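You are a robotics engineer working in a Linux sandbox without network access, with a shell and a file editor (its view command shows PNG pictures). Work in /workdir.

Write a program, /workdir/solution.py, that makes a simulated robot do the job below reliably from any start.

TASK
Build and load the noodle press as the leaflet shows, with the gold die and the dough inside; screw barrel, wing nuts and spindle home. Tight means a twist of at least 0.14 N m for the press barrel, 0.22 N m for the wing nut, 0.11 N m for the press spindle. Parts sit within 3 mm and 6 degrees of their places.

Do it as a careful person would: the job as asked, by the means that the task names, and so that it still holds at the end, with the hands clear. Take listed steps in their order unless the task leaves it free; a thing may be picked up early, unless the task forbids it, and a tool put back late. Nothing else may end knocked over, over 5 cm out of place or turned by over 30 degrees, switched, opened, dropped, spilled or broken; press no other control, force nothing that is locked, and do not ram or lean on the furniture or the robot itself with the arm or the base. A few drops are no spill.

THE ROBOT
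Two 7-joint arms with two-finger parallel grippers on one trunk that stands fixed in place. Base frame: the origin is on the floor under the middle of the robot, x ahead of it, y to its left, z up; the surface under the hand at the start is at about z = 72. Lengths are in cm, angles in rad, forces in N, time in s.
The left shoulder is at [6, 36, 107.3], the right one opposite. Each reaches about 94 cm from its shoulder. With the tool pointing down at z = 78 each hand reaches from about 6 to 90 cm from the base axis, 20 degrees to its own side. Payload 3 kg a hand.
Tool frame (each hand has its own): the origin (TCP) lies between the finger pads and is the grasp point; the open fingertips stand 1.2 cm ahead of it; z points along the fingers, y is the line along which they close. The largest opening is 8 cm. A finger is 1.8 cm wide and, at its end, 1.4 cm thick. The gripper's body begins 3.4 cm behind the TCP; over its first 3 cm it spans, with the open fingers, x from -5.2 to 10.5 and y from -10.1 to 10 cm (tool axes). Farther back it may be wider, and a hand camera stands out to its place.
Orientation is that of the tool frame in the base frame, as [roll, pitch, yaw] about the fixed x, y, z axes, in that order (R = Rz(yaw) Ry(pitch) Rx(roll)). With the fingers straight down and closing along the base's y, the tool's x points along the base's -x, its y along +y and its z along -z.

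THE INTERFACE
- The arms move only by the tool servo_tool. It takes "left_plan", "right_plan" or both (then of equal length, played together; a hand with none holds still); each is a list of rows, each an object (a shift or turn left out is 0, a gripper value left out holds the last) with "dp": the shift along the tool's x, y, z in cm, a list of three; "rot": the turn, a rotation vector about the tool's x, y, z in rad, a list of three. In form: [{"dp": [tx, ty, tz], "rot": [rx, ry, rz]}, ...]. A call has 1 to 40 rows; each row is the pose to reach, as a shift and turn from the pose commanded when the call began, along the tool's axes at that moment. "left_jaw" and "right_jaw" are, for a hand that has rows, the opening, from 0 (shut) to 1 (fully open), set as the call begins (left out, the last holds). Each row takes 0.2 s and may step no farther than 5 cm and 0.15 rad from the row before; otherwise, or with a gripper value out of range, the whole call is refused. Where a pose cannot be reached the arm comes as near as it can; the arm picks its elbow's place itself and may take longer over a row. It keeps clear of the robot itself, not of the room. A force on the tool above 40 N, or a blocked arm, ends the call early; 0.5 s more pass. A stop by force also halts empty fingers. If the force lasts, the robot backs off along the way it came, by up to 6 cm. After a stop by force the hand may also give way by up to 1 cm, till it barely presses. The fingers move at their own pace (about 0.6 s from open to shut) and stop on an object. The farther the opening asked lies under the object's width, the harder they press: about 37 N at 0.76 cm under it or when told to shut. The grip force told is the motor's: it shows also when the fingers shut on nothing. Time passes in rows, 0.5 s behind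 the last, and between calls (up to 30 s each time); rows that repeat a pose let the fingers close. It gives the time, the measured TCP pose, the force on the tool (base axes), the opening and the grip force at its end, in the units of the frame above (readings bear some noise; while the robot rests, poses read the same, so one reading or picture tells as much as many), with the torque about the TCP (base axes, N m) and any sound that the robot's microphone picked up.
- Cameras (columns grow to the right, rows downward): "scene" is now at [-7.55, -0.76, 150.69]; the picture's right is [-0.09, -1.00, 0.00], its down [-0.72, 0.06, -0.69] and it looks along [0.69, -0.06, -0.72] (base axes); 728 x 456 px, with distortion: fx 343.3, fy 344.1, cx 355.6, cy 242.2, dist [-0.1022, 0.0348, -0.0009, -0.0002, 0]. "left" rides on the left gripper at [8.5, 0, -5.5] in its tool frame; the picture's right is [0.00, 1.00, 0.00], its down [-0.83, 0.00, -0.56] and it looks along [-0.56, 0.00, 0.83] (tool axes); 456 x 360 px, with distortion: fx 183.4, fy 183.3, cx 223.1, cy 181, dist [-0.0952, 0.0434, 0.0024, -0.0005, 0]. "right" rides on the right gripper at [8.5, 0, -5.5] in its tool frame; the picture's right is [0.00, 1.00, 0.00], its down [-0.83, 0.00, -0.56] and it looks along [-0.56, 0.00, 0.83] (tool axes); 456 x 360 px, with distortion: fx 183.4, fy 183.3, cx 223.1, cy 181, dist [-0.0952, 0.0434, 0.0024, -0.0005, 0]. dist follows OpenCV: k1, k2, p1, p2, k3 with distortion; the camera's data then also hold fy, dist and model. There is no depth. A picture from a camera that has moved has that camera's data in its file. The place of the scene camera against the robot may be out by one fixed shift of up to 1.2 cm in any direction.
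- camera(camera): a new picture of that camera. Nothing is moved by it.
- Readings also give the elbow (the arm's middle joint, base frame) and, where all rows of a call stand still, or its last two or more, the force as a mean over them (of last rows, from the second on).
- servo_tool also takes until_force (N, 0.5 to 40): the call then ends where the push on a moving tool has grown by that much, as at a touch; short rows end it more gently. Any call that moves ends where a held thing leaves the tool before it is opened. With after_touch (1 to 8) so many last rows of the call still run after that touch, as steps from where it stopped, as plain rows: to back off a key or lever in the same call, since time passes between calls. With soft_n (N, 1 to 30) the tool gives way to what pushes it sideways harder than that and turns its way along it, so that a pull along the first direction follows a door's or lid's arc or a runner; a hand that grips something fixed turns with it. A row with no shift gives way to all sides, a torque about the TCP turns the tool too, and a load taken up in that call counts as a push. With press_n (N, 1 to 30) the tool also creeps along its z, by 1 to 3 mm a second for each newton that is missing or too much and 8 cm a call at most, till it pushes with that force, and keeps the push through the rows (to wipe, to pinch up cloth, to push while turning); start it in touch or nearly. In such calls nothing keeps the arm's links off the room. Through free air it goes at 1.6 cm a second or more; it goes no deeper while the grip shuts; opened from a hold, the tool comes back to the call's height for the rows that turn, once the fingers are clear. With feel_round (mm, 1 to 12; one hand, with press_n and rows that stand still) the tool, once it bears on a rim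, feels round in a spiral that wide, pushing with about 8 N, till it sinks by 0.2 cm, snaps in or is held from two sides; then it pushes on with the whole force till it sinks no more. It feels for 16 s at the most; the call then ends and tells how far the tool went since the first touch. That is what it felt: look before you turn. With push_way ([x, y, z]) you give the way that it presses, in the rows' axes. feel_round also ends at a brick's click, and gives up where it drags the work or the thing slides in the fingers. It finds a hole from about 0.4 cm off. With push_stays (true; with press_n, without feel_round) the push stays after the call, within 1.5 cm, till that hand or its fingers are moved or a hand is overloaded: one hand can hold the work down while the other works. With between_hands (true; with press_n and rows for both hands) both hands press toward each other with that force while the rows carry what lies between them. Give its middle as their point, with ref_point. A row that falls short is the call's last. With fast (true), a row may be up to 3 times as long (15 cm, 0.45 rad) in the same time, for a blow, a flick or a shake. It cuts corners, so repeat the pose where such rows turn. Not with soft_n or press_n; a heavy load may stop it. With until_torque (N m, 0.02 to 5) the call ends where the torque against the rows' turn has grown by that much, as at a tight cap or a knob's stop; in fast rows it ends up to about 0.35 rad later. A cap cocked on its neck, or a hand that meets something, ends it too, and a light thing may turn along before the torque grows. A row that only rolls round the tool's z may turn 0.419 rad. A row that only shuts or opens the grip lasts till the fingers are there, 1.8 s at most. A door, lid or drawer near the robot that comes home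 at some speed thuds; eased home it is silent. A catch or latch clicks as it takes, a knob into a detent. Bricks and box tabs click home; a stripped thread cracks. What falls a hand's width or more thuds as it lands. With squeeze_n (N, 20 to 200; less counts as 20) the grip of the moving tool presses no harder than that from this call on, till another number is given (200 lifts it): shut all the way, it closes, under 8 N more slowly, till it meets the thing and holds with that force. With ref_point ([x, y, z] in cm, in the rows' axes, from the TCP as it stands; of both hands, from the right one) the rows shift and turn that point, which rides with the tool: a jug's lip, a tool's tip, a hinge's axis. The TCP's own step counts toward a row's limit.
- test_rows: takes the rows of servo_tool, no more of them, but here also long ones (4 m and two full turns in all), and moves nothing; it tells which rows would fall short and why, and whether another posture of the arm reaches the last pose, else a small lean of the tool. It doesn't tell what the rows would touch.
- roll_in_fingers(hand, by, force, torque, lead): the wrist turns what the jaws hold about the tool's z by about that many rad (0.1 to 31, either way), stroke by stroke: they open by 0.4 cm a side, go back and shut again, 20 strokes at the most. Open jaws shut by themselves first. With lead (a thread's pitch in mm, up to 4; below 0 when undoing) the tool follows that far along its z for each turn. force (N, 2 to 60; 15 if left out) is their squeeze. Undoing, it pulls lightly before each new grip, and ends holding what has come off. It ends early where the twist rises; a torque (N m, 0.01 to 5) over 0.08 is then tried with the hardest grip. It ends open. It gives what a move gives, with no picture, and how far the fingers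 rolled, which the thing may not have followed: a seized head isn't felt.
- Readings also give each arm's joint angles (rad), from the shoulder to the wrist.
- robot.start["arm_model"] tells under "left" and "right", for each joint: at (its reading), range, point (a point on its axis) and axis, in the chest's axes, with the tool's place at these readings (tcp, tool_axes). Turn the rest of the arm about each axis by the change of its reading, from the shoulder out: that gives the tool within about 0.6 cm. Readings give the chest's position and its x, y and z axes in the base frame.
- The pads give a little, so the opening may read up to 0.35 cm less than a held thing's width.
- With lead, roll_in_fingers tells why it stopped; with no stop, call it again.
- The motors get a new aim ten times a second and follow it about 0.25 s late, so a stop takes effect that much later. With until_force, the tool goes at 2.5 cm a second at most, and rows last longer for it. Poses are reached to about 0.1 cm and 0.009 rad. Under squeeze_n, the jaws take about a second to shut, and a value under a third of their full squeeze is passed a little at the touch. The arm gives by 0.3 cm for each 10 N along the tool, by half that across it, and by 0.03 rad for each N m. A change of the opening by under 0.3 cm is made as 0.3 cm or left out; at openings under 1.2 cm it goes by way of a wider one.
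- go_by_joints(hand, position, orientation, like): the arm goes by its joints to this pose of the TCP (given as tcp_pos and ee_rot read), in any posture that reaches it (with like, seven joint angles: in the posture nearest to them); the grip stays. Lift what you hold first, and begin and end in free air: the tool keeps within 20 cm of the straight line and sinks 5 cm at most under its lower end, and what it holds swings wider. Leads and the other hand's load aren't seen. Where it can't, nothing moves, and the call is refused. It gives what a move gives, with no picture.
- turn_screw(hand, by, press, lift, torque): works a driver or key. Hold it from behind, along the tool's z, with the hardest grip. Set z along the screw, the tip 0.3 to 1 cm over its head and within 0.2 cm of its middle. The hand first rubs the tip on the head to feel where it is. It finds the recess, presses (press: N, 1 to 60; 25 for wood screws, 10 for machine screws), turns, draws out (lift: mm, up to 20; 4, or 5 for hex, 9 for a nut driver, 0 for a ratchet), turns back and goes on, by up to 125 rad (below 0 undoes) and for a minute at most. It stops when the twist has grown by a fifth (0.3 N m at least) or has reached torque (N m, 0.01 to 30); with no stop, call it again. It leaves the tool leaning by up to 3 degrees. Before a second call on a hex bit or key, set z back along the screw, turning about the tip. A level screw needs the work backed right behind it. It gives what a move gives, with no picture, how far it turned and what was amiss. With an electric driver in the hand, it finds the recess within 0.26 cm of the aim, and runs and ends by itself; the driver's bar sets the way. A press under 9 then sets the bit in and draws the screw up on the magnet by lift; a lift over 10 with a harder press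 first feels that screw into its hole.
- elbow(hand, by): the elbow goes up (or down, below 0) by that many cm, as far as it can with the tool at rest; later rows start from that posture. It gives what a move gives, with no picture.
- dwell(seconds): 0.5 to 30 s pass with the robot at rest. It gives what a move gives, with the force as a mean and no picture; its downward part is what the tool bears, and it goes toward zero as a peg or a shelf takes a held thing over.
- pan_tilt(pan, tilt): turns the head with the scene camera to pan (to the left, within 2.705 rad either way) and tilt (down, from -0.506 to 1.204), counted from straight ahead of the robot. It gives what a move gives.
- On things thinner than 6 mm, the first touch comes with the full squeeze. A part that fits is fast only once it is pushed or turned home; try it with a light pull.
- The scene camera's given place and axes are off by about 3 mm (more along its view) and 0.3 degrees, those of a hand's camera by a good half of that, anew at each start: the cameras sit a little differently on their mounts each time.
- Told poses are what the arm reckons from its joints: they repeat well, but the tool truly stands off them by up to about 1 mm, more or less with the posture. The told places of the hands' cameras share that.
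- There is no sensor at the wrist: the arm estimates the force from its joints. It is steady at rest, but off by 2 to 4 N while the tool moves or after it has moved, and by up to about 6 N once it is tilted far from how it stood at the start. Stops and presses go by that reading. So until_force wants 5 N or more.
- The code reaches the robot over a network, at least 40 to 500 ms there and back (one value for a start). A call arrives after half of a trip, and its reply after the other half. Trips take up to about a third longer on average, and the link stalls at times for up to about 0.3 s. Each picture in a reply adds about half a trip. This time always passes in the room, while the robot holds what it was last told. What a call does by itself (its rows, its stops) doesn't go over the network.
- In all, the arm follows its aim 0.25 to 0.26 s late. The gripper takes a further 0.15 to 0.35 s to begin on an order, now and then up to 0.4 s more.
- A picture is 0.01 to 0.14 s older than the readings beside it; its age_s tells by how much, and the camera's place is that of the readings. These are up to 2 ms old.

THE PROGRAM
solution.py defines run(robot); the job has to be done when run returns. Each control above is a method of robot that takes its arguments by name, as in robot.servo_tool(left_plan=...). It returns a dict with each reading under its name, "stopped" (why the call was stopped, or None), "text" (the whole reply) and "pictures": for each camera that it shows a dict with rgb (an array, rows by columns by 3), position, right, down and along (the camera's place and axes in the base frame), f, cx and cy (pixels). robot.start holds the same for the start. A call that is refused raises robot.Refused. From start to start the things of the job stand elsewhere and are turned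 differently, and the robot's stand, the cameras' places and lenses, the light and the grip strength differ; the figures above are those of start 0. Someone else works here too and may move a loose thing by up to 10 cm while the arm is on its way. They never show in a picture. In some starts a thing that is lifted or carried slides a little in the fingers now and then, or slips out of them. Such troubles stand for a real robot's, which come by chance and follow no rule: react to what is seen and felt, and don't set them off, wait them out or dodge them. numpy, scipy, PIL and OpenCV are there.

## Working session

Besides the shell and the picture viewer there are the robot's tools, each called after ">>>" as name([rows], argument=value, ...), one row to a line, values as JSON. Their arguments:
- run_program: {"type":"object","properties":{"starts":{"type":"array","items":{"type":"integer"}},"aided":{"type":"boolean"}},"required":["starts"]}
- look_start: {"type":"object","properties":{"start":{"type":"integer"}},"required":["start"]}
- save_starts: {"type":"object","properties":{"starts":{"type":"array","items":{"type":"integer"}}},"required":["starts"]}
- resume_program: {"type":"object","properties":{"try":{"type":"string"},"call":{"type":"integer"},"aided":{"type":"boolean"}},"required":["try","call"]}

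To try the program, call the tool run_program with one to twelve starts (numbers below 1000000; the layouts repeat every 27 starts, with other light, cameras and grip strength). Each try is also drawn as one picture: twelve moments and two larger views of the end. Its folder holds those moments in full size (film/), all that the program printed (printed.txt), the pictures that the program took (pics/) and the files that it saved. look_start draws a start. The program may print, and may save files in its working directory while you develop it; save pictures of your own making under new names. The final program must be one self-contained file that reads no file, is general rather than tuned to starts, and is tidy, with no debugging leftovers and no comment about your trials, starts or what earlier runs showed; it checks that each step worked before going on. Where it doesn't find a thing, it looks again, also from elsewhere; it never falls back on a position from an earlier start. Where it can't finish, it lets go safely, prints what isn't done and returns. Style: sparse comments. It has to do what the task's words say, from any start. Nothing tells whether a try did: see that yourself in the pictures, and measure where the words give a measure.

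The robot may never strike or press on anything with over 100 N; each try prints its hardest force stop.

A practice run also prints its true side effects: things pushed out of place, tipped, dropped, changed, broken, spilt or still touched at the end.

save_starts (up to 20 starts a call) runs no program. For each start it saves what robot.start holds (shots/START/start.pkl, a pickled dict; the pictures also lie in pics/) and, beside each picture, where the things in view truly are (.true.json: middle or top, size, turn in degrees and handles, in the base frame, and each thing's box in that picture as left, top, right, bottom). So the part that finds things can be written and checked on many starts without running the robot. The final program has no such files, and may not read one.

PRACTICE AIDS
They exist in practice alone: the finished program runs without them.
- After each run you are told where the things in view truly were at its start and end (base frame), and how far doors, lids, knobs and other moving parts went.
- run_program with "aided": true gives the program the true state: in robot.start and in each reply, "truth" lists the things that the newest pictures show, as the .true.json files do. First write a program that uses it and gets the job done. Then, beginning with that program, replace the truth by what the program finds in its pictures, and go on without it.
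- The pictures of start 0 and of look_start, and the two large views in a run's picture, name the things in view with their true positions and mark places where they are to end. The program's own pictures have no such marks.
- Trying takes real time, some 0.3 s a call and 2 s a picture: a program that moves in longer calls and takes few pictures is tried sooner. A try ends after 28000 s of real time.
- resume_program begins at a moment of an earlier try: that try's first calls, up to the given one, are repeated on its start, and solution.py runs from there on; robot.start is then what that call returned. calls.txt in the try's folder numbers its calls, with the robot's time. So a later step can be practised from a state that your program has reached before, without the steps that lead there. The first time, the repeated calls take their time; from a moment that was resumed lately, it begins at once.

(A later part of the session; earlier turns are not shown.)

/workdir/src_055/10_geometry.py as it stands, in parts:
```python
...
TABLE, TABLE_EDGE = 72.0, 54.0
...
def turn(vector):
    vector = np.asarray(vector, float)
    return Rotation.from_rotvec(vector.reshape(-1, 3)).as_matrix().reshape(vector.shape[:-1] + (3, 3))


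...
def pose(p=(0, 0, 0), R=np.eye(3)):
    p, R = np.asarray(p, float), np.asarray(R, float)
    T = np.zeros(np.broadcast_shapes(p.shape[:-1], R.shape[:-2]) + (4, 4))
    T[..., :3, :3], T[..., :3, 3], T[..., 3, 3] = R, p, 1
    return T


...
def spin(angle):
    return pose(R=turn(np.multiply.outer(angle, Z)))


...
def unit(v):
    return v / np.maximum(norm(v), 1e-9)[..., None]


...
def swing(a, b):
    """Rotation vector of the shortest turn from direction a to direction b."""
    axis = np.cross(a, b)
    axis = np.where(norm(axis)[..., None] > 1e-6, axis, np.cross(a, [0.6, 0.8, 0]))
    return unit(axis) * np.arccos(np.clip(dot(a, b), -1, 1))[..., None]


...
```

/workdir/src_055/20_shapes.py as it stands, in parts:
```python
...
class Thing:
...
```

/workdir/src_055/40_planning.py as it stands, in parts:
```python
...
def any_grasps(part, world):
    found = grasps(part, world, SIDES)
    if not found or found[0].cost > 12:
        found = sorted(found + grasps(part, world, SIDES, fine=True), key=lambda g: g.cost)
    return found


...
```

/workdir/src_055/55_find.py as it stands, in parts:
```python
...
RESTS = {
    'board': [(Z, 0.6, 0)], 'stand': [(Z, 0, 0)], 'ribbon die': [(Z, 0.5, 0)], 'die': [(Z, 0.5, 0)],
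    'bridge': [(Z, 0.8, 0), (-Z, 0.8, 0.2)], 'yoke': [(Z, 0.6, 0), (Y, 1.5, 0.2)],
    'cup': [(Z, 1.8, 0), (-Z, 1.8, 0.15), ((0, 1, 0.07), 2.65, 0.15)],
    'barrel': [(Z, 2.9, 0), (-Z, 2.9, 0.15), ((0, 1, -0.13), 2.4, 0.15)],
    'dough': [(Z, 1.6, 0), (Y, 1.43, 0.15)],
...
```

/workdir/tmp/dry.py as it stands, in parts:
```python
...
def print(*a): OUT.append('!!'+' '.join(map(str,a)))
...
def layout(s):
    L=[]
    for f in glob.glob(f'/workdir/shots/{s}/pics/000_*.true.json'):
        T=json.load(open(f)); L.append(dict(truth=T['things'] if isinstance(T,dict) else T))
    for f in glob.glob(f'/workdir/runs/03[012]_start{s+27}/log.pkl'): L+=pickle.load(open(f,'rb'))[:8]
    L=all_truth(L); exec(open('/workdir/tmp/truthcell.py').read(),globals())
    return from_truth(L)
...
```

```bash
cd /workdir; sed -n 95,124p src/55_find.py; grep -n "RESTS\b" -A14 src/55_find.py | head -50; cat tmp/dryr.py | head -60; cat tmp/dev.py; cat tmp/resume.py; sed -n 275,287p <(cat src/30_body.py src/40_planning.py)
```

```text
    if near is not None:
        heat *= norm((GRID - near)[..., :2]) < within
    found, peak = [], heat.max()
    while len(found) < (6 if LOOKS[kind] is METAL else 3) and heat.max() > max(0.2 * peak, 0.003):
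        found.append(GRID[np.unravel_index(heat.argmax(), heat.shape)])
        heat[norm(GRID - found[-1]) < max(3, 0.4 * SHAPES[kind].radius)] = 0
    return found


def nearest_rest(thing):
    rests = [(unit(np.array(up, float)), height, against) for up, height, against in RESTS[thing.kind]]
    if thing.kind in ROUND:
        rests = [(np.r_[norm(up[:2]) * unit(thing.up[:2]), up[2]], height, against) for up, height, against in rests]
    return max(rests, key=lambda rest: rest[0] @ thing.up)


def footing(thing, world):
    """How far the thing floats above the floor."""
    points = carry(thing.T, thing.shape.points)
    return (points[:, 2] - floor_height(points, world)).min()


def lean_axis(point, radius, world):
    """The axis about which a thing at this point could lean on an edge or a rail; zero on even ground."""
    around = np.vstack([ring(share * radius, 16) for share in (0.3, 0.6, 0.9)])
    height = sum(clearance(np.c_[point[:2] + around, np.tile([TABLE + z, 0.1], (48, 1))][:, None], world) < 0 for z in (0.3, 1.2))
    return np.cross(unit(np.r_[(height - height.mean()) @ around, 0]), Z)


def laid_flat(thing, world):
5:RESTS = {
6-    'board': [(Z, 0.6, 0)], 'stand': [(Z, 0, 0)], 'ribbon die': [(Z, 0.5, 0)], 'die': [(Z, 0.5, 0)],
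7-    'bridge': [(Z, 0.8, 0), (-Z, 0.8, 0.2)], 'yoke': [(Z, 0.6, 0), (Y, 1.5, 0.2)],
8-    'cup': [(Z, 1.8, 0), (-Z, 1.8, 0.15), ((0, 1, 0.07), 2.65, 0.15)],
9-    'barrel': [(Z, 2.9, 0), (-Z, 2.9, 0.15), ((0, 1, -0.13), 2.4, 0.15)],
10-    'dough': [(Z, 1.6, 0), (Y, 1.43, 0.15)],
11-    'piston': [(Z, 1.5, 0), (-Z, 1.5, 0.15), ((0, 1, -0.35), 1.35, 0.15)],
12-    'nut': [((0.34, 0.94, 0), 0.82, 0), ((-0.34, 0.94, 0), 0.82, 0), ((0, 0.84, -0.545), 0.7, 0.03),
13-            (Z, 1.05, 0.03), (-Z, 1.05, 0.15)],
14-    'spindle': [(Y, 1.93, 0), ((0, 0.957, 0.29), 1.4, 0.08), (-Z, 3.15, 0.12)],
15-}
16-
17-
18-def chroma(pixels):
19-    return -np.diff(np.log(pixels + 12.0))
--
93:    heat = top_view(views, maps, 0.8 + RESTS[kind][0][1]) ** 2 * (GRID[..., 0] < 97)
94-    heat = cv2.GaussianBlur(heat, (0, 0), 0.6 * SHAPES[kind].radius, borderType=cv2.BORDER_CONSTANT)
95-    if near is not None:
96-        heat *= norm((GRID - near)[..., :2]) < within
97-    found, peak = [], heat.max()
98-    while len(found) < (6 if LOOKS[kind] is METAL else 3) and heat.max() > max(0.2 * peak, 0.003):
99-        found.append(GRID[np.unravel_index(heat.argmax(), heat.shape)])
100-        heat[norm(GRID - found[-1]) < max(3, 0.4 * SHAPES[kind].radius)] = 0
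101-    return found
102-
103-
104-def nearest_rest(thing):
105:    rests = [(unit(np.array(up, float)), height, against) for up, height, against in RESTS[thing.kind]]
106-    if thing.kind in ROUND:
107-        rests = [(np.r_[norm(up[:2]) * unit(thing.up[:2]), up[2]], height, against) for up, height, against in rests]
108-    return max(rests, key=lambda rest: rest[0] @ thing.up)
109-
110-
111-def footing(thing, world):
112-    """How far the thing floats above the floor."""
113-    points = carry(thing.T, thing.shape.points)
114-    return (points[:, 2] - floor_height(points, world)).min()
115-
116-
117-def lean_axis(point, radius, world):
118-    """The axis about which a thing at this point could lean on an edge or a rail; zero on even ground."""
119-    around = np.vstack([ring(share * radius, 16) for share in (0.3, 0.6, 0.9)])
--
186:        for (up, height, against), lean in itertools.product(RESTS[kind], (0, 0.45) if axis.any() else (0,)):
187-            for T in attitudes(kind, up):
188-                thing = Thing(kind, pose(spot + (floor.min() + height) * Z, turn(axis * lean)) @ T)
189-                scores = match(thing, shifts, views, soft) - against / (1 + lean)
190-                trials.append((-scores.max(), (place, up[2], lean), Thing(kind, shifted(thing.T, shifts[scores.argmax()]))))
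191-    trials.sort(key=lambda t: t[0])
# randomised dry run: python3 tmp/dryr.py seed0 seed1 [layouts]
import sys
_argv=sys.argv[:]
exec(open('/workdir/tmp/dry.py').read().split("if __name__=='__main__':")[0])
rng=[None]
def free(t,world):
    h=carry(t.T,t.shape.hull); return clearance(np.c_[h,np.full(len(h),0.05)][None],[w for w in world if w.kind!='board' and w is not t])[0]>0
def toss(t,world,far,turning):
    for _ in range(30):
        d=level(rng[0].uniform(0,7))*far*rng[0].uniform(0.3,1)
        n=laid_flat(Thing(t.kind,moved(t.T,np.r_[d,0,0,rng[0].normal()*turning])),world)
        if t.kind in BARS: n.T[2,3]-=footing(n,world)
        if free(n,[w for w in world if w is not t]) and 57<n.p[0]<max(86,t.p[0]): t.T=n.T; return
_put=put_down
def put_down(cell,hand,place):
    t=_put(cell,hand,place)
    if not(t.kind=='spindle' and t.up[2]>0.9): toss(t,cell.obstacles(),0.4 if standing(t) and t.kind not in BARS else 1.2,0.1)
    return t
_shift=shift_stand
def shift_stand(cell,move):
    _shift(cell,move); cell.put_stand(moved(cell.stand.T,rng[0].normal(size=6)*[0.3,0.3,0,0,0,0.04]))
_survey=Cell.survey
Cell.survey=lambda s: None if s.stand else _survey(s)
_take=take
def take(cell,part,plan,depth=0):
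    if DIST[0] and rng[0].random()<0.12 and not(part.kind=='spindle' and part.up[2]>0.9): DIST[0]-=1; toss(part,cell.obstacles(),10,1); OUT.append('MOVED')
    return _take(cell,part,plan,depth)
DIST=[0]
for seed in range(int(_argv[1]),int(_argv[2])):
  for s in (map(int,_argv[3:]) if _argv[3:] else range(27)):
    rng[0]=np.random.default_rng([seed,s]); W=layout(s); OUT.clear(); t0=time.time(); r=Fake(); DIST[0]=2
    if not any(t.kind=='die' for t in W): W.append(Thing('die',pose([64,W[0].p[1]+17,73.1])))
    for t in W:
        if t.kind not in FIXED: t.T[:2,3]+=rng[0].normal(size=2)*0.12
    try: run(r)
    except Exception as e: OUT.append('EXC '+traceback.format_exc()[-500:])
    bad=[o for o in OUT if o.startswith(('!!','EXC','REF')) and 'built and' not in o]
    costs=[float(__import__('re').search(r':[lr](\d+)',o)[1]) for o in OUT if '):' in o[:20]]
    _print('BAD' if bad else 'ok',seed,s,'moves',len(costs),'max',max(costs,default=0),'shifts',sum(o.startswith('SHIFT') for o in OUT),'off',(C[0].stand.p-C[0].home[:3,3])[:2],'%.0fdeg'%np.degrees(heading(C[0].stand.T)-heading(C[0].home)),'cpu %.0fs'%(time.time()-t0),'|',' '.join(o for o in OUT if o[0]!='[')[:1500],flush=True)


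# ---- development only
import pickle, time, traceback
NAMES={'press bridge':'bridge','round-hole die':'die','ribbon die':'ribbon die','noodle cup':'cup','noodle dough roll':'dough','piston':'piston','press yoke':'yoke','press barrel':'barrel','wing nut':'nut','press spindle':'spindle','press stand':'stand','noodle press kit board':'board'}
_print=print
_LOG=open('log.txt','w')
def log(*a): _print(*a,file=_LOG,flush=True)
def print(*a): log('!!',*a); _print(*a)
DEV=dict(log=[],truth=[],cell=None,calls=0)
np.set_printoptions(precision=2,suppress=True,linewidth=200)
def tl(r):
    T=r.get('truth') or []
    return T['things'] if isinstance(T,dict) else T
class Spy:
    def __init__(s,robot): s._r=robot; s.start=robot.start; s.Refused=robot.Refused
    def __getattr__(s,n):
        f=getattr(s._r,n)
        def g(**k):
            DEV['calls']+=1
            r=f(**k)
            if n!='camera':
                hs=[h for h in SIDES if h+'_plan' in k or k.get('hand')==h]
                DEV.setdefault('readings',[]).append(dict(call=DEV['calls'],name=n,time=r['time'],stopped=r.get('stopped'),opts={a:(len(b) if a.endswith('_plan') else b) for a,b in k.items()},hand=hs[0] if hs else None,
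                    **({a:r[hs[0]+'_'+a] for a in ('tcp_pos','ee_rot','joint angles','elbow','contact_force','ft_torque','opening','grasp_force')} if hs else {})))
            if n=='camera': DEV['last']=r
            elif r.get('stopped') and 'as much as was asked' not in r['stopped']: log('   > stop:',r['stopped'][:200])
            elif 'out of reach' in r.get('text',''): log('   >',[x[:200] for x in r['text'].split('\n') if 'out of reach' in x])
            if 'heard' in r.get('text',''): log('   >',[x[:100] for x in r['text'].split('\n') if 'heard' in x])
            return r
        return g
_look=Hand.look
def look(s):
    v=_look(s); L=tl(DEV['last']); p=dict(v.picture); p['png']=cv2.imencode('.png',p.pop('rgb'))[1]
    for t in L:
        DEV['truth']=[o for o in DEV['truth'] if o['name']!=t['name'] or (t['name']=='wing nut' and any(o is q for q in L))]+[t]
    DEV['log'].append(dict(hand=s.name,pic=p,truth=L,T=s.T,opening=s.opening,call=DEV['calls'],notes=[],lens=s.lens.__dict__,
        world=[(t.kind,t.T.copy()) for t in s.cell.obstacles()],load=s.load and (s.load.kind,s.load.T.copy())))
    return v
Hand.look=look
def note(tag,kind,value,thing=None,*more):
    out='%4d #%d v%d %s %s %.2f'%(DEV['cell'].reply['time'],DEV['calls'],len(DEV['log'])-1,tag,kind,value)
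    if thing is not None:
        out+=' %s t%.0f'%(thing.p,np.degrees(np.arccos(np.clip(thing.T[2,2],-1,1))))
        if kind in BARS+('stand',): out+=' y%.1f'%np.degrees(heading(thing.T))
        T=[t for t in DEV['truth'] if NAMES.get(t['name'])==kind]
        if T and tag not in('lower','felt','move'):
            t=min(T,key=lambda t:norm(thing.p-t['centre'])); e=thing.p-t['centre']
            out+=' ERR %s t%d'%(e[:2] if kind=='stand' else e,t.get('tilt',-1))+(' y%d'%t.get('yaw',0) if kind in BARS+('stand','nut','spindle') else '')
        if DEV['log']: DEV['log'][-1]['notes'].append((tag,kind,thing.T.copy()))
    log(out,*[('%.2f'%m if isinstance(m,float) else 'hold%s'%((m.anchor,m.width,m.use),) if isinstance(m,Hold) else m) for m in more])
_init=Cell.__init__
def init(s,robot): _init(s,robot); DEV['cell']=s
Cell.__init__=init
_run=run
def run(robot):
    try: _run(Spy(robot))
    except Exception: print(traceback.format_exc()[-1500:])
    pickle.dump(DEV['log'],open('log.pkl','wb')); pickle.dump(DEV.get('readings'),open('readings.pkl','wb'))
    _print('end at %d s'%DEV['cell'].reply['time'])
_install=install
def install(cell,kind,stud):
    pack=lambda L:[(t.kind,t.T.copy()) for t in L]
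    DEV.setdefault('states',{})[DEV['calls']]=dict(step=(kind,stud),fixed=pack(cell.fixed),built=pack(cell.built),loose=pack(cell.loose),stand=cell.stand.T.copy(),home=cell.home,
        hands={n:(h.parked,dict(h.lens.__dict__)) for n,h in cell.hands.items()})
    pickle.dump(DEV['states'],open('states.pkl','wb'))
    log('== %s at call %d'%(kind,DEV['calls']))
    return _install(cell,kind,stud)
# usage: resume.py run_dir call [extra.py]  -> solution.py that goes on from that state
import sys,pickle,base64,subprocess
st=pickle.load(open(f'/workdir/runs/{sys.argv[1]}/states.pkl','rb'))[int(sys.argv[2])]
subprocess.run(['bash','/workdir/tmp/mkdev.sh']+sys.argv[3:])
open('/workdir/solution.py','a').write(f'''
import base64
_st=pickle.loads(base64.b64decode({base64.b64encode(pickle.dumps(st))!r}))
DEV['calls']={sys.argv[2]}
def _resume(cell):
    un=lambda L:[Thing(*t) for t in L]
    cell.fixed,cell.built,cell.loose,cell.stand,cell.home=un(_st['fixed']),un(_st['built']),un(_st['loose']),Thing('stand',_st['stand']),_st['home']
    for n,(p,l) in _st['hands'].items(): cell.hands[n].parked=p; cell.hands[n].lens.__dict__.update(l)
    Cell.survey=_survey
_survey=Cell.survey; Cell.survey=_resume; _prep=prepare; prepare=lambda cell,f:cell.stand or cell.survey()
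STEPS=STEPS[STEPS.index(_st['step']):]
''')
    headings, R, upright = spin(np.arange(24) * np.pi / 12), turn(swing(up, Z)), up[2] == 1
    R = R if upright else spin(heading(part.T @ pose(R=R.T)))[:3, :3] @ R
    if part.kind == 'spindle' and upright:
        block = next(t for t in world if t.kind == 'block')
        return shifted(headings @ pose(R=R), block.p + 4.0 * Z), np.zeros(24)
    board = next(t for t in world if t.kind == 'board')
    others = [t for t in world if t is not board]
    grid = np.array([(x, y, -0.6 * (x > 30)) for x in np.r_[-29:29.1:1.45, 36:46:2.0] for y in np.arange(-12.5, 7, 1.3)])
    spots = carry(board.T, grid) - (part.shape.corners @ R.T)[:, 2].min() * Z
    free = clearance(np.c_[spots, np.full(len(spots), 2.0)][:, None], others) > 0
    spots, beside = spots[free], grid[free, 2:] < 0
    poses = shifted(headings @ pose(R=R), spots[:, None])
    hull = part.shape.hull[::2]
```

```bash
cd /workdir; cat src/60_hand.py; cat tmp/truthcell.py | head -60; cat tmp/base.py | head -30
```

```text
# ---------------------------------------------------------------- moving one hand

def bearing(hand, T, roll):
    """A tool pose as place, lean and yaw, with the yaw counted so that the last joint stays in its range."""
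    lean = swing(-Z, T[:3, 2])
    expected = np.arctan2(T[1, 3] + 36 * SIDES[hand], T[0, 3] - 6) - SIDES[hand] * roll
    yaw = expected + wrap(heading(turn(-lean) @ T[:3, :3] @ DOWN) - expected)
    return np.r_[T[:3, 3], lean, yaw]


def row_count(a, b, step, angle=0.135):
    d = b - a
    turning = (norm(d[3:]) + 0.15 * min(norm(d[3:6]), abs(d[6]))) / (2.9 if norm(d[:6]) < 1e-9 else 1)
    return int(np.ceil(max(norm(d[:3]) / step, turning / angle) - 1e-9))


def leg(a, b, step, angle=0.135):
    rows = np.linspace(a, b, row_count(a, b, step, angle) + 1)[1:]
    return tool(rows[:, :3], rows[:, 6], rows[:, 3:6]) if len(rows) else np.zeros((0, 4, 4))


def routes(a, b, loaded):
    """Ways from a to b: up, across and down, the lowest first. A load may go round by the front or the side."""
    far = norm((a - b)[:2]) > 6
    low = max(min(a[2], b[2]), 0 if loaded else 82) if far else max(a[2], b[2])
    tops = [(np.r_[a[:2], max(a[2], h), a[3:]], np.r_[b[:2], max(b[2], h), b[3:]], h)
            for h in [low] + [h for h in (78, 80, 84, 88, 92, 95, 98, 101, 105) if h > low + 1]]
    lanes = [[(x, y) for y in ys] for x in (67, 62) for ys in ([a[1]], [b[1]], [a[1], b[1]])]
    lanes += [[(x, a[1] + dy) for x in xs] for dy in (-14, -7, 7, 14) for xs in ([a[0]], [a[0], 64]) if a[0] > 70 and b[2] < 85]
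    for lane, (start, end, height) in itertools.product([[]] + lanes * (loaded and bool(far)), tops):
        lengths = np.cumsum(norm(np.diff([a[:2], *lane, b[:2]], axis=0)))
        in_passing = np.hypot(lengths[-1], end[2] - start[2]) / 4.6 * 0.11 + 0.15
        extra = np.eye(7)[6] * (b - a - np.clip(b - a, -in_passing, in_passing))
        for first, last in [(start + extra, end), (start, end - extra)] * int(abs(extra[6]) > 0.3) + [(start, end)]:
            corners = [np.r_[xy, height, (first + (last - first) * s / lengths[-1])[3:]] for xy, s in zip(lane, lengths)]
            yield [a, start, first, *corners, last, end, b]
    for start, end, _ in tops:
        yield [a, start, np.r_[min(60, a[0], b[0]), (start + end)[1:3] / 2, 0, 0, 0, (a[6] + b[6]) / 2], end, b]


def hazard(way, world):
    """How bad it would be if the load fell on this way: from high up, among things or near the edge of the reach."""
    p = np.vstack([np.linspace(a[:3], b[:3], row_count(a, b, 4.6) + 1) for a, b in zip(way, way[1:]) if norm(b - a) > 0.01] + [way[0][:3]])
    below = np.c_[p[:, :2], np.tile([TABLE + 1, 3.5], (len(p), 1))]
    awkward = (clearance(below[:, None], [t for t in world if t.kind != 'board']) < 0) | (abs(p[:, 0] - 72) > 13)
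    return (p[:, 2] - TABLE + 3) @ (1 + 2 * awkward)


class Hand:
    def __init__(self, cell, name):
        self.cell, self.name, self.lens = cell, name, Lens()
        self.load = self.grasp = None
        self.parked = False

    def reading(self, key):
        return self.cell.reply[f'{self.name}_{key}']

    @property
    def T(self):
        return pose(self.reading('tcp_pos'), Rotation.from_euler('xyz', self.reading('ee_rot')).as_matrix())

    @property
    def p(self):
        return self.T[:3, 3]

    @property
    def opening(self):
        return self.reading('opening')

    @property
    def roll(self):
        return self.reading('joint angles')[6]

    @property
    def yaw(self):
        return bearing(self.name, self.T, self.roll)[6]

    @property
    def twist(self):
        """The torque against a clockwise turn."""
        return self.reading('ft_torque')[2]

    @property
    def held(self):
        return Thing(self.load.kind, self.T @ self.load.T)

    def look(self):
        picture = self.cell.robot.camera(camera=self.name)['pictures'][self.name]
        return View(picture, self.T, self.opening, self.lens)

    def feels_load(self):
        return self.opening > self.grasp.hold.width - 0.75 and (self.load.kind == 'dough' or self.reading('grasp_force') > 1)

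    def check_hold(self):
        if self.load and not self.feels_load():
            raise Trouble(f'the {self.load.kind} slipped in the fingers')

    def send(self, shifts, turns, jaw=None, **options):
        """Plays rows given in the tool's axes. Returns why the call stopped, if it did."""
        options[f'{self.name}_plan'] = [{'dp': list(map(float, d)), 'rot': list(map(float, w))} for d, w in zip(shifts, turns)]
        if jaw is not None:
            options[f'{self.name}_jaw'] = float(np.clip(jaw / 8, 0, 1))
        self.parked = False
        self.cell.reply = self.cell.robot.servo_tool(**options)
        return self.cell.reply['stopped']

    def play(self, poses, jaw=None, **options):
        """Goes through poses of the base frame."""
        while len(poses):
            rows = inv(self.T) @ poses[:40]
            turns = rotvec(rows)
            count = next((i for i in range(1, len(rows)) if norm(turns[i]) > 2.95), len(rows))
            stopped = self.send(rows[:count, :3, 3], turns[:count], jaw, **options)
            if stopped:
                return stopped
            poses, jaw = poses[count:], None
            if len(poses):
                poses = np.concatenate([self.between(poses[0], 4.6)[:-1], poses])
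        return None

    def between(self, goal, step, angle=0.135):
        start = self.T
        d, w = goal[:3, 3] - start[:3, 3], rotvec(goal @ inv(start))
        rolls_only = norm(d) < 0.3 and norm(across(w, start[:3, 2])) < 0.02 and norm(w) > 0.3
        count = int(np.ceil(max(norm(d) / step, norm(w) / (0.145 if rolls_only else angle), 1)))
        share = np.arange(1, count + 1)[:, None] / count
        return pose(start[:3, 3] + share * d, turn(share * w) @ start[:3, :3])

    def line(self, goal, step=3.0, jaw=None, **options):
        return self.play(self.between(goal, step), jaw, **options)

    def settle(self, goal, within=0.06):
        """Goes to a near pose and takes out what the joints' friction leaves."""
        for _ in range(3):
            if norm((self.p - goal[:3, 3])[:2]) < within and abs(self.p[2] - goal[2, 3]) < 0.15 \
                    and norm(rotvec(goal @ inv(self.T))) < within / 10:
                break
            self.line(goal, 1.5)

    def touch_down(self, goal, force=6.0, step=0.3):
        """Sinks toward the pose, slowly at the end; true if something was met on the way."""
        drag = np.clip(-self.reading('contact_force')[2], 0, 6)
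        poses = self.between(goal, step)
        if self.p[2] > goal[2, 3] + 1:
            poses = np.concatenate([self.between(shifted(goal, 0.6 * Z), step), shifted(goal, np.outer([0.4, 0.25, 0.12, 0], Z))])
        stopped = self.play(poses, until_force=float(force + drag)) or ''
        if 'blocked' in stopped:
            raise Trouble('the arm was blocked')
        return 'force' in stopped

    def feel_round(self, width):
        """Feels for a hole under the load; true if the load sank or is held from two sides."""
        still = np.zeros((3, 3))
        return 'sank' in (self.send(still, still, press_n=6, feel_round=width, push_way=list(map(float, -self.T[2, :3]))) or '')

    def rise(self, height, jaw=None):
        self.line(shifted(self.T, height * Z), 2.5, jaw)

    def set_jaw(self, opening, **options):
        self.send(np.zeros((2, 3)), np.zeros((2, 3)), opening, **options)

    def wait(self):
        self.cell.reply = self.cell.robot.dwell(seconds=0.5)

    def gaps(self, poses, world, jaw):
        spare, balls = bulk(self.name, poses)
        extra = np.vstack([paired(FINGER, opening) for opening in (self.opening, jaw) if opening is not None])
        if self.load:
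            hull = carry(self.load.T, self.load.shape.hull)
            extra = np.vstack([extra, np.c_[hull, np.full(len(hull), 0.3)]])
        gap = room(balls, world)
        return spare, gap, np.minimum(gap, room(placed(poses, extra), world))

    def route(self, goal, world, jaw=None):
        a, b = bearing(self.name, self.T, self.roll), bearing(self.name, goal, posture(self.name, goal)[1])
        ends = self.gaps(np.array([self.T, goal]), world, jaw)
        best, best_margin = None, -np.inf
        ways = routes(a, b, self.load is not None)
        for way in sorted(ways, key=lambda w: hazard(w, world)) if self.load else ways:
            parts = [leg(p, q, 1.4, 0.09) for p, q in zip(way, way[1:])]
            poses = np.concatenate([goal[None], *parts])
            spare, bulk_gap, gap = self.gaps(poses, world, jaw)
            crossing = slice(1 + len(parts[0]), len(poses) - len(parts[-1]))
            short_hop = norm(a[:3] - b[:3]) < 8 and norm((a - b)[:2]) < 2 and norm((a - b)[3:]) < 0.2
            wanted = min(1.3, ends[2].min() - 0.3) if short_hop else 1.3
            margin = min(gap[crossing].min(initial=9) - wanted, bulk_gap.min() - min(0.5, ends[1].min() - 0.3),
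                         (spare.min() - min(0, ends[0].min())) / 2 + 0.5)
            if margin > best_margin:
                best, best_margin = way, margin
            if margin >= 0:
                break
        if best_margin < -1.0:
            raise Trouble('no free way for the hand')
        steps = [2.5] + [4.0 if self.load else 4.6] * (len(best) - 3) + [3.0]
        legs = [rows for rows in map(leg, best, best[1:], steps) if len(rows)] or [goal[None]]
        if self.load:  # a repeated row keeps the arm from cutting the corner
            legs = [np.concatenate([rows, rows[-1:]]) for rows in legs[:-1]] + legs[-1:]
        return np.concatenate(legs)

    def go(self, goal, jaw=None):
        """Travels to the pose around everything that is known."""
        self.cell.make_way(self)
        for attempt in range(3):
            if attempt == 2 or self.is_wound_up():
                self.unwind()
            stopped = self.play(self.route(goal, self.cell.obstacles(), jaw), jaw)
            self.check_hold()
            if stopped and 'left the tool' not in stopped:
                raise Trouble(f'the arm was stopped: {stopped}')
            if norm(self.p - goal[:3, 3]) < 1 and norm(rotvec(goal @ inv(self.T))) < 0.06 and not self.is_wound_up():
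                return self.lift_elbow()
        raise Trouble('the arm did not get there')

    def lift_elbow(self):
        """Keeps the elbow at the top, where the model of the arm has it."""
        joints = self.reading('joint angles')
        if abs(np.sin(joints[1]) * np.sin(joints[2])) > 0.24:
            self.cell.reply = self.cell.robot.elbow(hand=self.name, by=30)
            note('elbow', self.name, joints[2], None, self.reading('joint angles')[2])

    def is_wound_up(self):
        joints = self.reading('joint angles')
        return abs(joints[2]) > 1.5 or abs(joints[4]) > 2.5

    def unwind(self):
        """Takes up the arm's usual posture, well away from the work."""
        note('unwind', self.name, 0, None, self.reading('joint angles'))
        self.draw_back(52, 36, 104)
        self.cell.reply = self.cell.robot.go_by_joints(
            hand=self.name, position=list(self.reading('tcp_pos')), orientation=list(self.reading('ee_rot')),
            like=[0, -0.2, 0, 2.4, 0, 1, float(posture(self.name, self.T)[1])])

    def draw_back(self, x, outward, z):
        side = SIDES[self.name]
        yaw = np.clip(side * self.yaw, -1.7, 2.9) * side
        self.play(self.route(tool([x, -outward * side, z], yaw), self.cell.obstacles()))

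    def park(self):
        self.draw_back(38, 47, 101)
        self.parked = True


def from_truth(L,y0=None):
    st=[t for t in L if t['name']=='noodle press kit board']
    y0=st[0]['centre'][1] if st else -3.0 if y0 is None else y0
    q=spin(-np.pi/2)[:3,:3]
    W=[Thing('board',pose([73,y0,72.6],q)),Thing('rails',pose([78,y0+21.5,72.6],q)),Thing('block',pose([82.5,y0-26,72.6],q))]
    if not any(t['name']=='press stand' for t in L): W.append(Thing('stand',pose([77.5,y0,72.6],q)))
    for t in L:
        if 'leaflet' in t['name']: W.append(Thing('leaflet',pose([*t['centre'][:2],72],turn(Z*np.radians(t['yaw'])))@pose([0,-9.65,0])))
        k=NAMES.get(t['name'])
        if k in (None,'board') or 'yaw' not in t: continue
        c=np.array(t['centre'],float); yaw=np.radians(t['yaw']); tl=np.radians(t['tilt'])
        if k in (None,'board'): continue
        R=turn(Z*yaw)
        if k=='stand': c[2]=72.6
        elif t['tilt']>45:
            R=R@turn(X*tl)
            if k=='nut' and t['tilt']==90 and t['foot_top_z'][1]-t['foot_top_z'][0]>2.5: R=R@turn(Z*0.35)
        elif t['tilt']>0:
            if k in('yoke','bridge'): R=R@turn(Y*tl) if t['tilt']<10 or k=='bridge' and 0 else R@turn(X*tl*(-1 if k=='bridge' else 1))
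            else:
                d=np.array([(c[0]-73)/15,(c[1]-y0)/32]); o=np.zeros(3); i=np.abs(d).argmax(); o[i]=np.sign(d[i])
                R=turn(np.cross(Z,o)*tl)@R
        W.append(Thing(k,pose(c,R)))
    return W

def truth_cell(robot):
    cell=Cell(robot); L=list(tl(robot.start))
    for n,h in cell.hands.items():
        calibrate([View(robot.start['pictures'][n],h.T,h.opening,h.lens)])
    W=from_truth(L); DEV['truth']=L
    cell.fixed=[t for t in W if t.kind in FIXED[:4]]; cell.stand=[t for t in W if t.kind=='stand'][0]; cell.home=cell.stand.T.copy()
    cell.loose=[t for t in W if t.kind not in FIXED]
    return cell
import numpy as np, cv2, json, pickle
from scipy.spatial.transform import Rotation as Rot
def Rm(rpy): return Rot.from_euler('xyz',rpy).as_matrix()
def rv(v): return Rot.from_rotvec(v).as_matrix()
DOWN=np.diag([-1.,1,-1])
def down(yaw=0,pitch=0): return rv([0,0,yaw])@rv([0,-pitch,0])@DOWN
def tilt(az,t,yaw): return rv(np.array([np.sin(az),-np.cos(az),0])*t)@down(yaw)
CAMP=np.array([8.5,0,-5.5]); CAMA=np.arctan2(0.56,0.83)
def campose(target,dist,yaw,elev):
    R=down(yaw,elev-CAMA)
    al=R@np.array([-np.sin(CAMA),0,np.cos(CAMA)])
    return np.array(target)-al*dist-R@CAMP,R
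class Rb:
    def __init__(s,robot):
        s.r=robot; s.last=robot.start; s.cmd={}
        for h in ('left','right'): s.cmd[h]=s.pose(h)
    def pose(s,h): return np.array(s.last[h+'_tcp_pos']),Rm(s.last[h+'_ee_rot'])
    def sync(s,h): s.cmd[h]=s.pose(h)
    def go(s,h,p,R=None,jaw=None,step=4.0,ang=0.14,hold=0,quiet=False,**kw):
        p0,R0=s.cmd[h]; p=np.array(p,float)
        if R is None: R=R0
        d=R0.T@(p-p0); w=Rot.from_matrix(R0.T@R).as_rotvec()
        n=int(max(1,np.ceil(np.linalg.norm(d)/step),np.ceil(np.linalg.norm(w)/ang))); n=min(n,40-hold)
        rows=[{'dp':(d*k/n).tolist(),'rot':(w*k/n).tolist()} for k in list(range(1,n+1))+[n]*hold]
        a={h+'_plan':rows}
        if jaw is not None: a[h+'_jaw']=jaw/8
        s.last=s.r.servo_tool(**a,**kw)
        q,Q=s.pose(h)
        s.cmd[h]=(p,R)
        if s.last['stopped'] or 'out of reach' in s.last['text'] or 'press_n' in kw or 'soft_n' in kw: s.sync(h)
```

```bash
cd /workdir; sed -n 1,60p tmp/dry.py; sed -n 60,95p src/55_find.py; grep -n "GRID" src/*.py | head
```

```text
# kinematic dry run of the whole logic on true layouts
import sys,time,traceback
exec(open('/workdir/tmp/data.py').read())
np.set_printoptions(precision=1,suppress=True,linewidth=200)
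OUT=[]
def fmt(T): return '(%.0f,%.0f)'%(T[0,3],T[1,3])
def note(tag,kind,value,thing=None,*more):
    if tag=='move': OUT.append('%s%s:%s%.0f%s'%(kind,fmt(thing.T),more[0][0],value,'' if more[2] is False else '>(%.0f,%.0f)'%tuple(more[2][:2])))
    if tag=='shift': OUT.append('SHIFT%s'%more[-1][:2])
    if tag=='sweep': OUT.append('[%.1f]'%(value-more[0]))
class Refused(Exception): pass
class Fake:
    Refused=Refused
    def __init__(s):
        s.T={'left':tool([57.5,18.6,104.2],0.),'right':tool([55,-26,104.3],0.)}; s.o={'left':8,'right':8}; s.t=0; s.tw=0; s.roll={h:posture(h,s.T[h])[1] for h in s.T}; s.start=s.reply(); s.tw=0
    def reply(s):
        r=dict(stopped=None,time=s.t)
        for h,T in s.T.items():
            r.update({h+'_tcp_pos':T[:3,3].copy(),h+'_ee_rot':Rotation.from_matrix(T[:3,:3]).as_euler('xyz'),h+'_opening':s.o[h],h+'_grasp_force':20,h+'_contact_force':[0,0,0],h+'_ft_torque':[0,0,s.tw],h+'_joint angles':[0]*6+[float(posture(h,T)[1])]})
        return r
    def servo_tool(s,**k):
        for h in s.T:
            if h+'_plan' in k:
                rows=k[h+'_plan']; assert 1<=len(rows)<=40,len(rows)
                P=pose([r['dp'] for r in rows],turn(np.array([r['rot'] for r in rows]))); Q=np.concatenate([np.eye(4)[None],P]); d=inv(Q[:-1])@Q[1:]
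                w=rotvec(d); only=(norm(d[:,:3,3])<1e-6)&(norm(w[:,:2])<1e-6)
                if (norm(d[:,:3,3])>5).any() or (norm(w)>np.where(only,0.419,0.15)).any(): OUT.append('REFUSED %.2f %.2f'%(norm(d[:,:3,3]).max(),norm(w).max()))
                sp=posture(h,s.T[h]@P)[0].min()
                if sp<-0.6: OUT.append('reach%.1f'%sp)
                s.tw=1.0*(len(rows)==1 and abs(rows[0]['rot'][2]-0.03)<1e-6)
                s.T[h]=s.T[h]@P[-1]; s.t+=0.8+0.2*len(rows)
                if h+'_jaw' in k: s.o[h]=8*k[h+'_jaw'] or WIDTH[0]
        return s.reply()
WIDTH=[1]
def drag_nearer(cell,bar):
    pl=plan_drag(bar,cell.obstacles(bar)); OUT.append('DRAG %s'%(pl and (pl[0],pl[1][0,:3,3],pl[1][0,:3,2],pl[1][-5,:3,3],pl[1][-1,:3,3]),))
    if not pl: return False
    h=cell.hands[pl[0]]; h.go(shifted(pl[1][0],4*Z),0); h.line(pl[1][0]); h.play(pl[1]); h.rise(5)
    hole=min(carry(bar.T,np.array([[-7,0,0],[7,0,0.]])),key=lambda p:norm(p-pl[1][0,:3,3])); piv=bar.p-(hole-bar.p)*.6
    for d in np.diff(pl[1][:,:3,3],axis=0): hole=hole+d; piv=hole+unit(across(piv-hole,Z))*11.2
    c=hole+(piv-hole)*7/11.2; bar.T=pose([*c[:2],72.6])@spin(np.arctan2(*(hole-piv)[1::-1])); OUT.append('%s %.0f'%(bar.p,np.degrees(heading(bar.T)))); return True
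_routes=routes; _route=Hand.route; import os
def route(s,goal,world,jaw=None):
    t0=time.time(); r=_route(s,goal,world,jaw)
    if s.load and os.environ.get('R') and len(r)>4:
        p=np.vstack([s.p,r[:,:3,3]]); c=[0]+[i for i in range(1,len(p)) if norm(p[i]-p[i-1])<1e-6 and (i==1 or norm(p[i-1]-p[i-2])>1e-6)]+[len(p)-1]
        OUT.append('\n    <%s n%d %.1fs>'%(' '.join('%.0f,%.0f,%.0f'%tuple(p[i]) for i in c),len(r),time.time()-t0))
    return r
Hand.route=route
_grip=grip
def pinch_dough(hand): hand.set_jaw(2.78)
def grip(cell,part,grasp): WIDTH[0]=grasp.hold.width; return _grip(cell,part,grasp)
Hand.look=lambda s:None
Cell.locate=lambda s,part,views,within:(part,1)
Cell.follow_stand=lambda *a,**k:1
rating=lambda *a:1
class FV:
    def __init__(s,h): s.eye=carry(h.T,CAMERA[None])[0]
Hand.look=lambda s:FV(s)
Cell.follow_load=lambda *a:1
            index = index[::1 + len(index) // (50 if len(shifts) > 1 else 500)]
            points, _, normals, weights = view.edges(thing, index)
            nx, ny = normals.T
            seen = lookup(clues, view.project(np.vstack([points, core]) + shifts[:, None]))
            rim, inside = seen[:, :len(points)], seen[:, len(points):]
            weights = weights / weights.sum()
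            score += dot(rim[..., :2], np.c_[nx * nx - ny * ny, 2 * nx * ny]) @ weights
            score += 0.6 * inside[..., 2].mean(1)
            sight += rim[..., 3] @ weights
    return score / (sight.clip(0.6) + min(0.7, 0.2 * len(views)))


def top_view(views, maps, height):
    """How much each place of the grid looks like the kind, seen on a plane at this height above the table."""
    seen = sum(lookup(clues, v.project(GRID + (TABLE + height) * Z)) for v, clues in zip(views, maps))
    return (seen[..., 2] + 0.35 * seen[..., 3]) / (seen[..., 3] + 0.2 * min(len(views), 5))


def find_leaflet(views, known):
    """Finds the leaflet by the line along which its foot stands on the table."""
    heat, best, best_score = top_view(views, clue_maps('leaflet', views, known), 0), [], 120
    around = np.moveaxis(np.mgrid[-46:47, -46:47, :1], 0, -1)[:, :, 0] / 2
    for yaw in np.radians(np.arange(-130, -49, 2)):
        along, back, _ = np.moveaxis(around @ turn(yaw * Z), -1, 0)
        scores = cv2.filter2D(heat, -1, (abs(along) < 21) * np.sign(back) * (abs(back) < 2.5), borderType=cv2.BORDER_CONSTANT)
        if scores.max() > best_score:
            foot = GRID[np.unravel_index(scores.argmax(), scores.shape)] + TABLE * Z
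            best, best_score = [Thing('leaflet', pose(foot, turn(yaw * Z)))], scores.max()
    return best


def spots(kind, views, maps, near, within):
    """Places on the table where the pictures suggest this kind of thing."""
    heat = top_view(views, maps, 0.8 + RESTS[kind][0][1]) ** 2 * (GRID[..., 0] < 97)
    heat = cv2.GaussianBlur(heat, (0, 0), 0.6 * SHAPES[kind].radius, borderType=cv2.BORDER_CONSTANT)
    if near is not None:
src/55_find.py:3:GRID = np.stack(np.meshgrid(np.arange(55, 110, 0.5), np.arange(-64, 38, 0.5), [0], indexing='ij'), -1)[:, :, 0]
src/55_find.py:24:    lens, front = views[0].lens, GRID[(GRID[..., 0] < 87) & (abs(GRID[..., 1]) < 36)] + TABLE * Z
src/55_find.py:74:    seen = sum(lookup(clues, v.project(GRID + (TABLE + height) * Z)) for v, clues in zip(views, maps))
src/55_find.py:86:            foot = GRID[np.unravel_index(scores.argmax(), scores.shape)] + TABLE * Z
src/55_find.py:93:    heat = top_view(views, maps, 0.8 + RESTS[kind][0][1]) ** 2 * (GRID[..., 0] < 97)
src/55_find.py:96:        heat *= norm((GRID - near)[..., :2]) < within
src/55_find.py:99:        found.append(GRID[np.unravel_index(heat.argmax(), heat.shape)])
src/55_find.py:100:        heat[norm(GRID - found[-1]) < max(3, 0.4 * SHAPES[kind].radius)] = 0
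```

```bash
cd /workdir; cat tmp/data.py | head -30; cat > tmp/far.py <<'E'
import sys,time
exec(open('/workdir/tmp/data.py').read())
np.set_printoptions(precision=1,suppress=True,linewidth=200)
W=[t for t in layout(19) if t.kind in ('board','rails','block','stand')]
for kind in sys.argv[1:]:
    for up,height,_ in RESTS[kind]:
        up=unit(np.array(up,float)); row=[]
        for y in (-44,):
            for h in np.radians([0,30,60,90,120,150,180]):
                last=None
                for x in range(86,109,2):
                    t=Thing(kind,pose([x,y,TABLE+height])@spin(h)@pose(R=turn(swing(up,Z))))
                    g=any_grasps(t,W)
                    if not g: break
                    last=(x,round(g[0].cost))
                row.append('%s/%s'%last if last else '-')
        print(kind,up,' '.join(row),flush=True)
E
(timeout 500 python3 tmp/far.py barrel cup die dough > tmp/far1.txt 2>&1 & timeout 500 python3 tmp/far.py piston spindle nut > tmp/far2.txt 2>&1; wait); cat tmp/far1.txt tmp/far2.txt
```

```text
exec(open('/workdir/tmp/lib.py').read())
def load(start,run='032'):
    L=pickle.load(open(f'/workdir/runs/{run}_start{start}/log.pkl','rb'))
    for e in L: e['pic']['rgb']=cv2.imdecode(e['pic']['png'],1)
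    return L
def all_truth(L):
    seen=[]
    for e in L:
        for t in e['truth']:
            if (t['name'] in NAMES or 'leaflet' in t['name']) and not any(o['name']==t['name'] and (t['name']!='wing nut' or np.allclose(o['centre'],t['centre'],atol=1)) for o in seen): seen.append(t)
    return seen
def sheet(ims,cols,path='/workdir/tmp/v.png'):
    h=max(i.shape[0] for i in ims); w=max(i.shape[1] for i in ims)
    rows=-(-len(ims)//cols); S=np.zeros((rows*h,cols*w,3),np.uint8)
    for k,i in enumerate(ims): S[k//cols*h:k//cols*h+i.shape[0],k%cols*w:k%cols*w+i.shape[1]]=i
    cv2.imwrite(path,S[...,::-1])

def views_of(L):
    lens={h:Lens() for h in SIDES}
    V=[View(e['pic'],e['T'],e['opening'],lens[e['hand']]) for e in L]
    for h in SIDES: calibrate([v for v in V[:8] if v.lens is lens[h]])
    return V,lens
def crop(v,things,centre=None,half=None,size=300,draw=True,col=(255,0,255),world=None):
    t=things[0]
    c=v.project((t.p if centre is None else centre)[None])[0]
    if half is None: half=np.abs(v.project(carry(t.T,t.shape.corners))-c).max()*1.25+3
    k=size/2/half
    M=np.array([[-k,0,size/2+k*c[0]],[0,-k,size/2+k*c[1]]])
    im=cv2.warpAffine(v.picture['rgb'],M,(size,size),flags=cv2.INTER_CUBIC)
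    if draw:
Traceback (most recent call last):
  File "/workdir/tmp/far.py", line 4, in <module>
    W=[t for t in layout(19) if t.kind in ('board','rails','block','stand')]
                  ^^^^^^
NameError: name 'layout' is not defined
Traceback (most recent call last):
  File "/workdir/tmp/far.py", line 4, in <module>
    W=[t for t in layout(19) if t.kind in ('board','rails','block','stand')]
                  ^^^^^^
NameError: name 'layout' is not defined
```

```bash
cd /workdir; sed -n 60,100p tmp/dry.py; sed -i "s#^exec(open('/workdir/tmp/data.py').read())#exec(open('/workdir/tmp/dry.py').read().split(\"if __name__=='__main__':\")[0])#; s/^        print(kind/        _print(kind/" tmp/far.py
(timeout 500 python3 tmp/far.py barrel cup die dough > tmp/far1.txt 2>&1 & timeout 500 python3 tmp/far.py piston spindle nut > tmp/far2.txt 2>&1; wait); cat tmp/far1.txt tmp/far2.txt
```

```text
Cell.follow_load=lambda *a:1
sits_right=lambda *a:True
fit=lambda t,*a,**k:Fit(t,1,100)
def survey(s):
    if s.stand: raise SystemError('survey')
    s.overview_=[h.go(aimed(np.array([*LOOKOUTS[h.name][-1][:2],105]),0,.33),8) for h in sorted(s.hands.values(),key=lambda h:h.name)]
    s.fixed=[t for t in W if t.kind in FIXED[:4]]; s.stand=[t for t in W if t.kind=='stand'][0]; s.home=s.stand.T.copy(); s.loose=[t for t in W if t.kind not in FIXED]; C[0]=s
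Cell.survey=survey
_print=print
def print(*a): OUT.append('!!'+' '.join(map(str,a)))
C=[None]
def layout(s):
    L=[]
    for f in glob.glob(f'/workdir/shots/{s}/pics/000_*.true.json'):
        T=json.load(open(f)); L.append(dict(truth=T['things'] if isinstance(T,dict) else T))
    for f in glob.glob(f'/workdir/runs/03[012]_start{s+27}/log.pkl'): L+=pickle.load(open(f,'rb'))[:8]
    L=all_truth(L); exec(open('/workdir/tmp/truthcell.py').read(),globals())
    return from_truth(L)
if __name__=='__main__':
  for s in (map(int,sys.argv[1:]) if sys.argv[1:] else range(27)):
    W=layout(s); OUT.clear(); t0=time.time(); r=Fake()
    try: run(r)
    except Exception as e: OUT.append('EXC '+traceback.format_exc()[-500:] if not isinstance(e,SystemError) else 'needs survey')
    _print(s,'y0 %.0f'%C[0].home[1,3],'off',(C[0].stand.p-C[0].home[:3,3])[:2],'%.0fdeg'%np.degrees(heading(C[0].stand.T)-heading(C[0].home)),'%.0fs cpu %.0fs'%(r.t,time.time()-t0),' '.join(OUT),flush=True)
barrel [0. 0. 1.] 94/6 94/6 94/6 94/6 94/6 94/6 94/6
barrel [-0. -0. -1.] 94/6 94/6 94/6 94/6 94/6 94/6 94/6
barrel [ 0.   1.  -0.1] - 88/5 88/2 90/5 88/3 86/4 -
cup [0. 0. 1.] 94/7 94/7 94/7 94/7 94/7 94/7 94/7
cup [-0. -0. -1.] 94/7 94/7 94/7 94/7 94/7 94/7 94/7
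cup [0.  1.  0.1] - 90/10 92/10 92/9 92/10 88/10 -
die [0. 0. 1.] 94/11 94/11 94/11 94/11 94/11 94/11 94/11
dough [0. 0. 1.] 94/10 94/10 94/10 94/10 94/10 94/10 94/10
dough [0. 1. 0.] - 90/10 92/6 92/5 92/8 88/7 -
piston [0. 0. 1.] 94/7 94/7 94/7 94/7 94/7 94/7 94/7
piston [-0. -0. -1.] 94/7 94/7 94/7 94/7 94/7 94/7 94/7
piston [ 0.   0.9 -0.3] - 90/8 94/13 94/9 92/11 88/8 -
spindle [0. 1. 0.] 94/13 92/13 94/15 94/11 92/7 94/25 94/12
spindle [0.  1.  0.3] 94/13 92/13 92/14 92/9 92/18 94/22 94/12
spindle [-0. -0. -1.] 94/10 94/10 94/10 94/10 94/10 94/10 94/10
nut [0.3 0.9 0. ] 94/18 94/15 94/22 92/17 92/17 94/21 94/15
nut [-0.3  0.9  0. ] 94/17 92/13 92/17 94/26 94/19 94/13 94/18
nut [ 0.   0.8 -0.5] 94/17 94/24 92/19 92/20 94/27 94/21 94/17
nut [0. 0. 1.] 92/18 94/22 94/14 94/11 94/18 92/13 92/18
nut [-0. -0. -1.] 94/18 92/12 92/20 92/16 94/22 94/15 94/18
```

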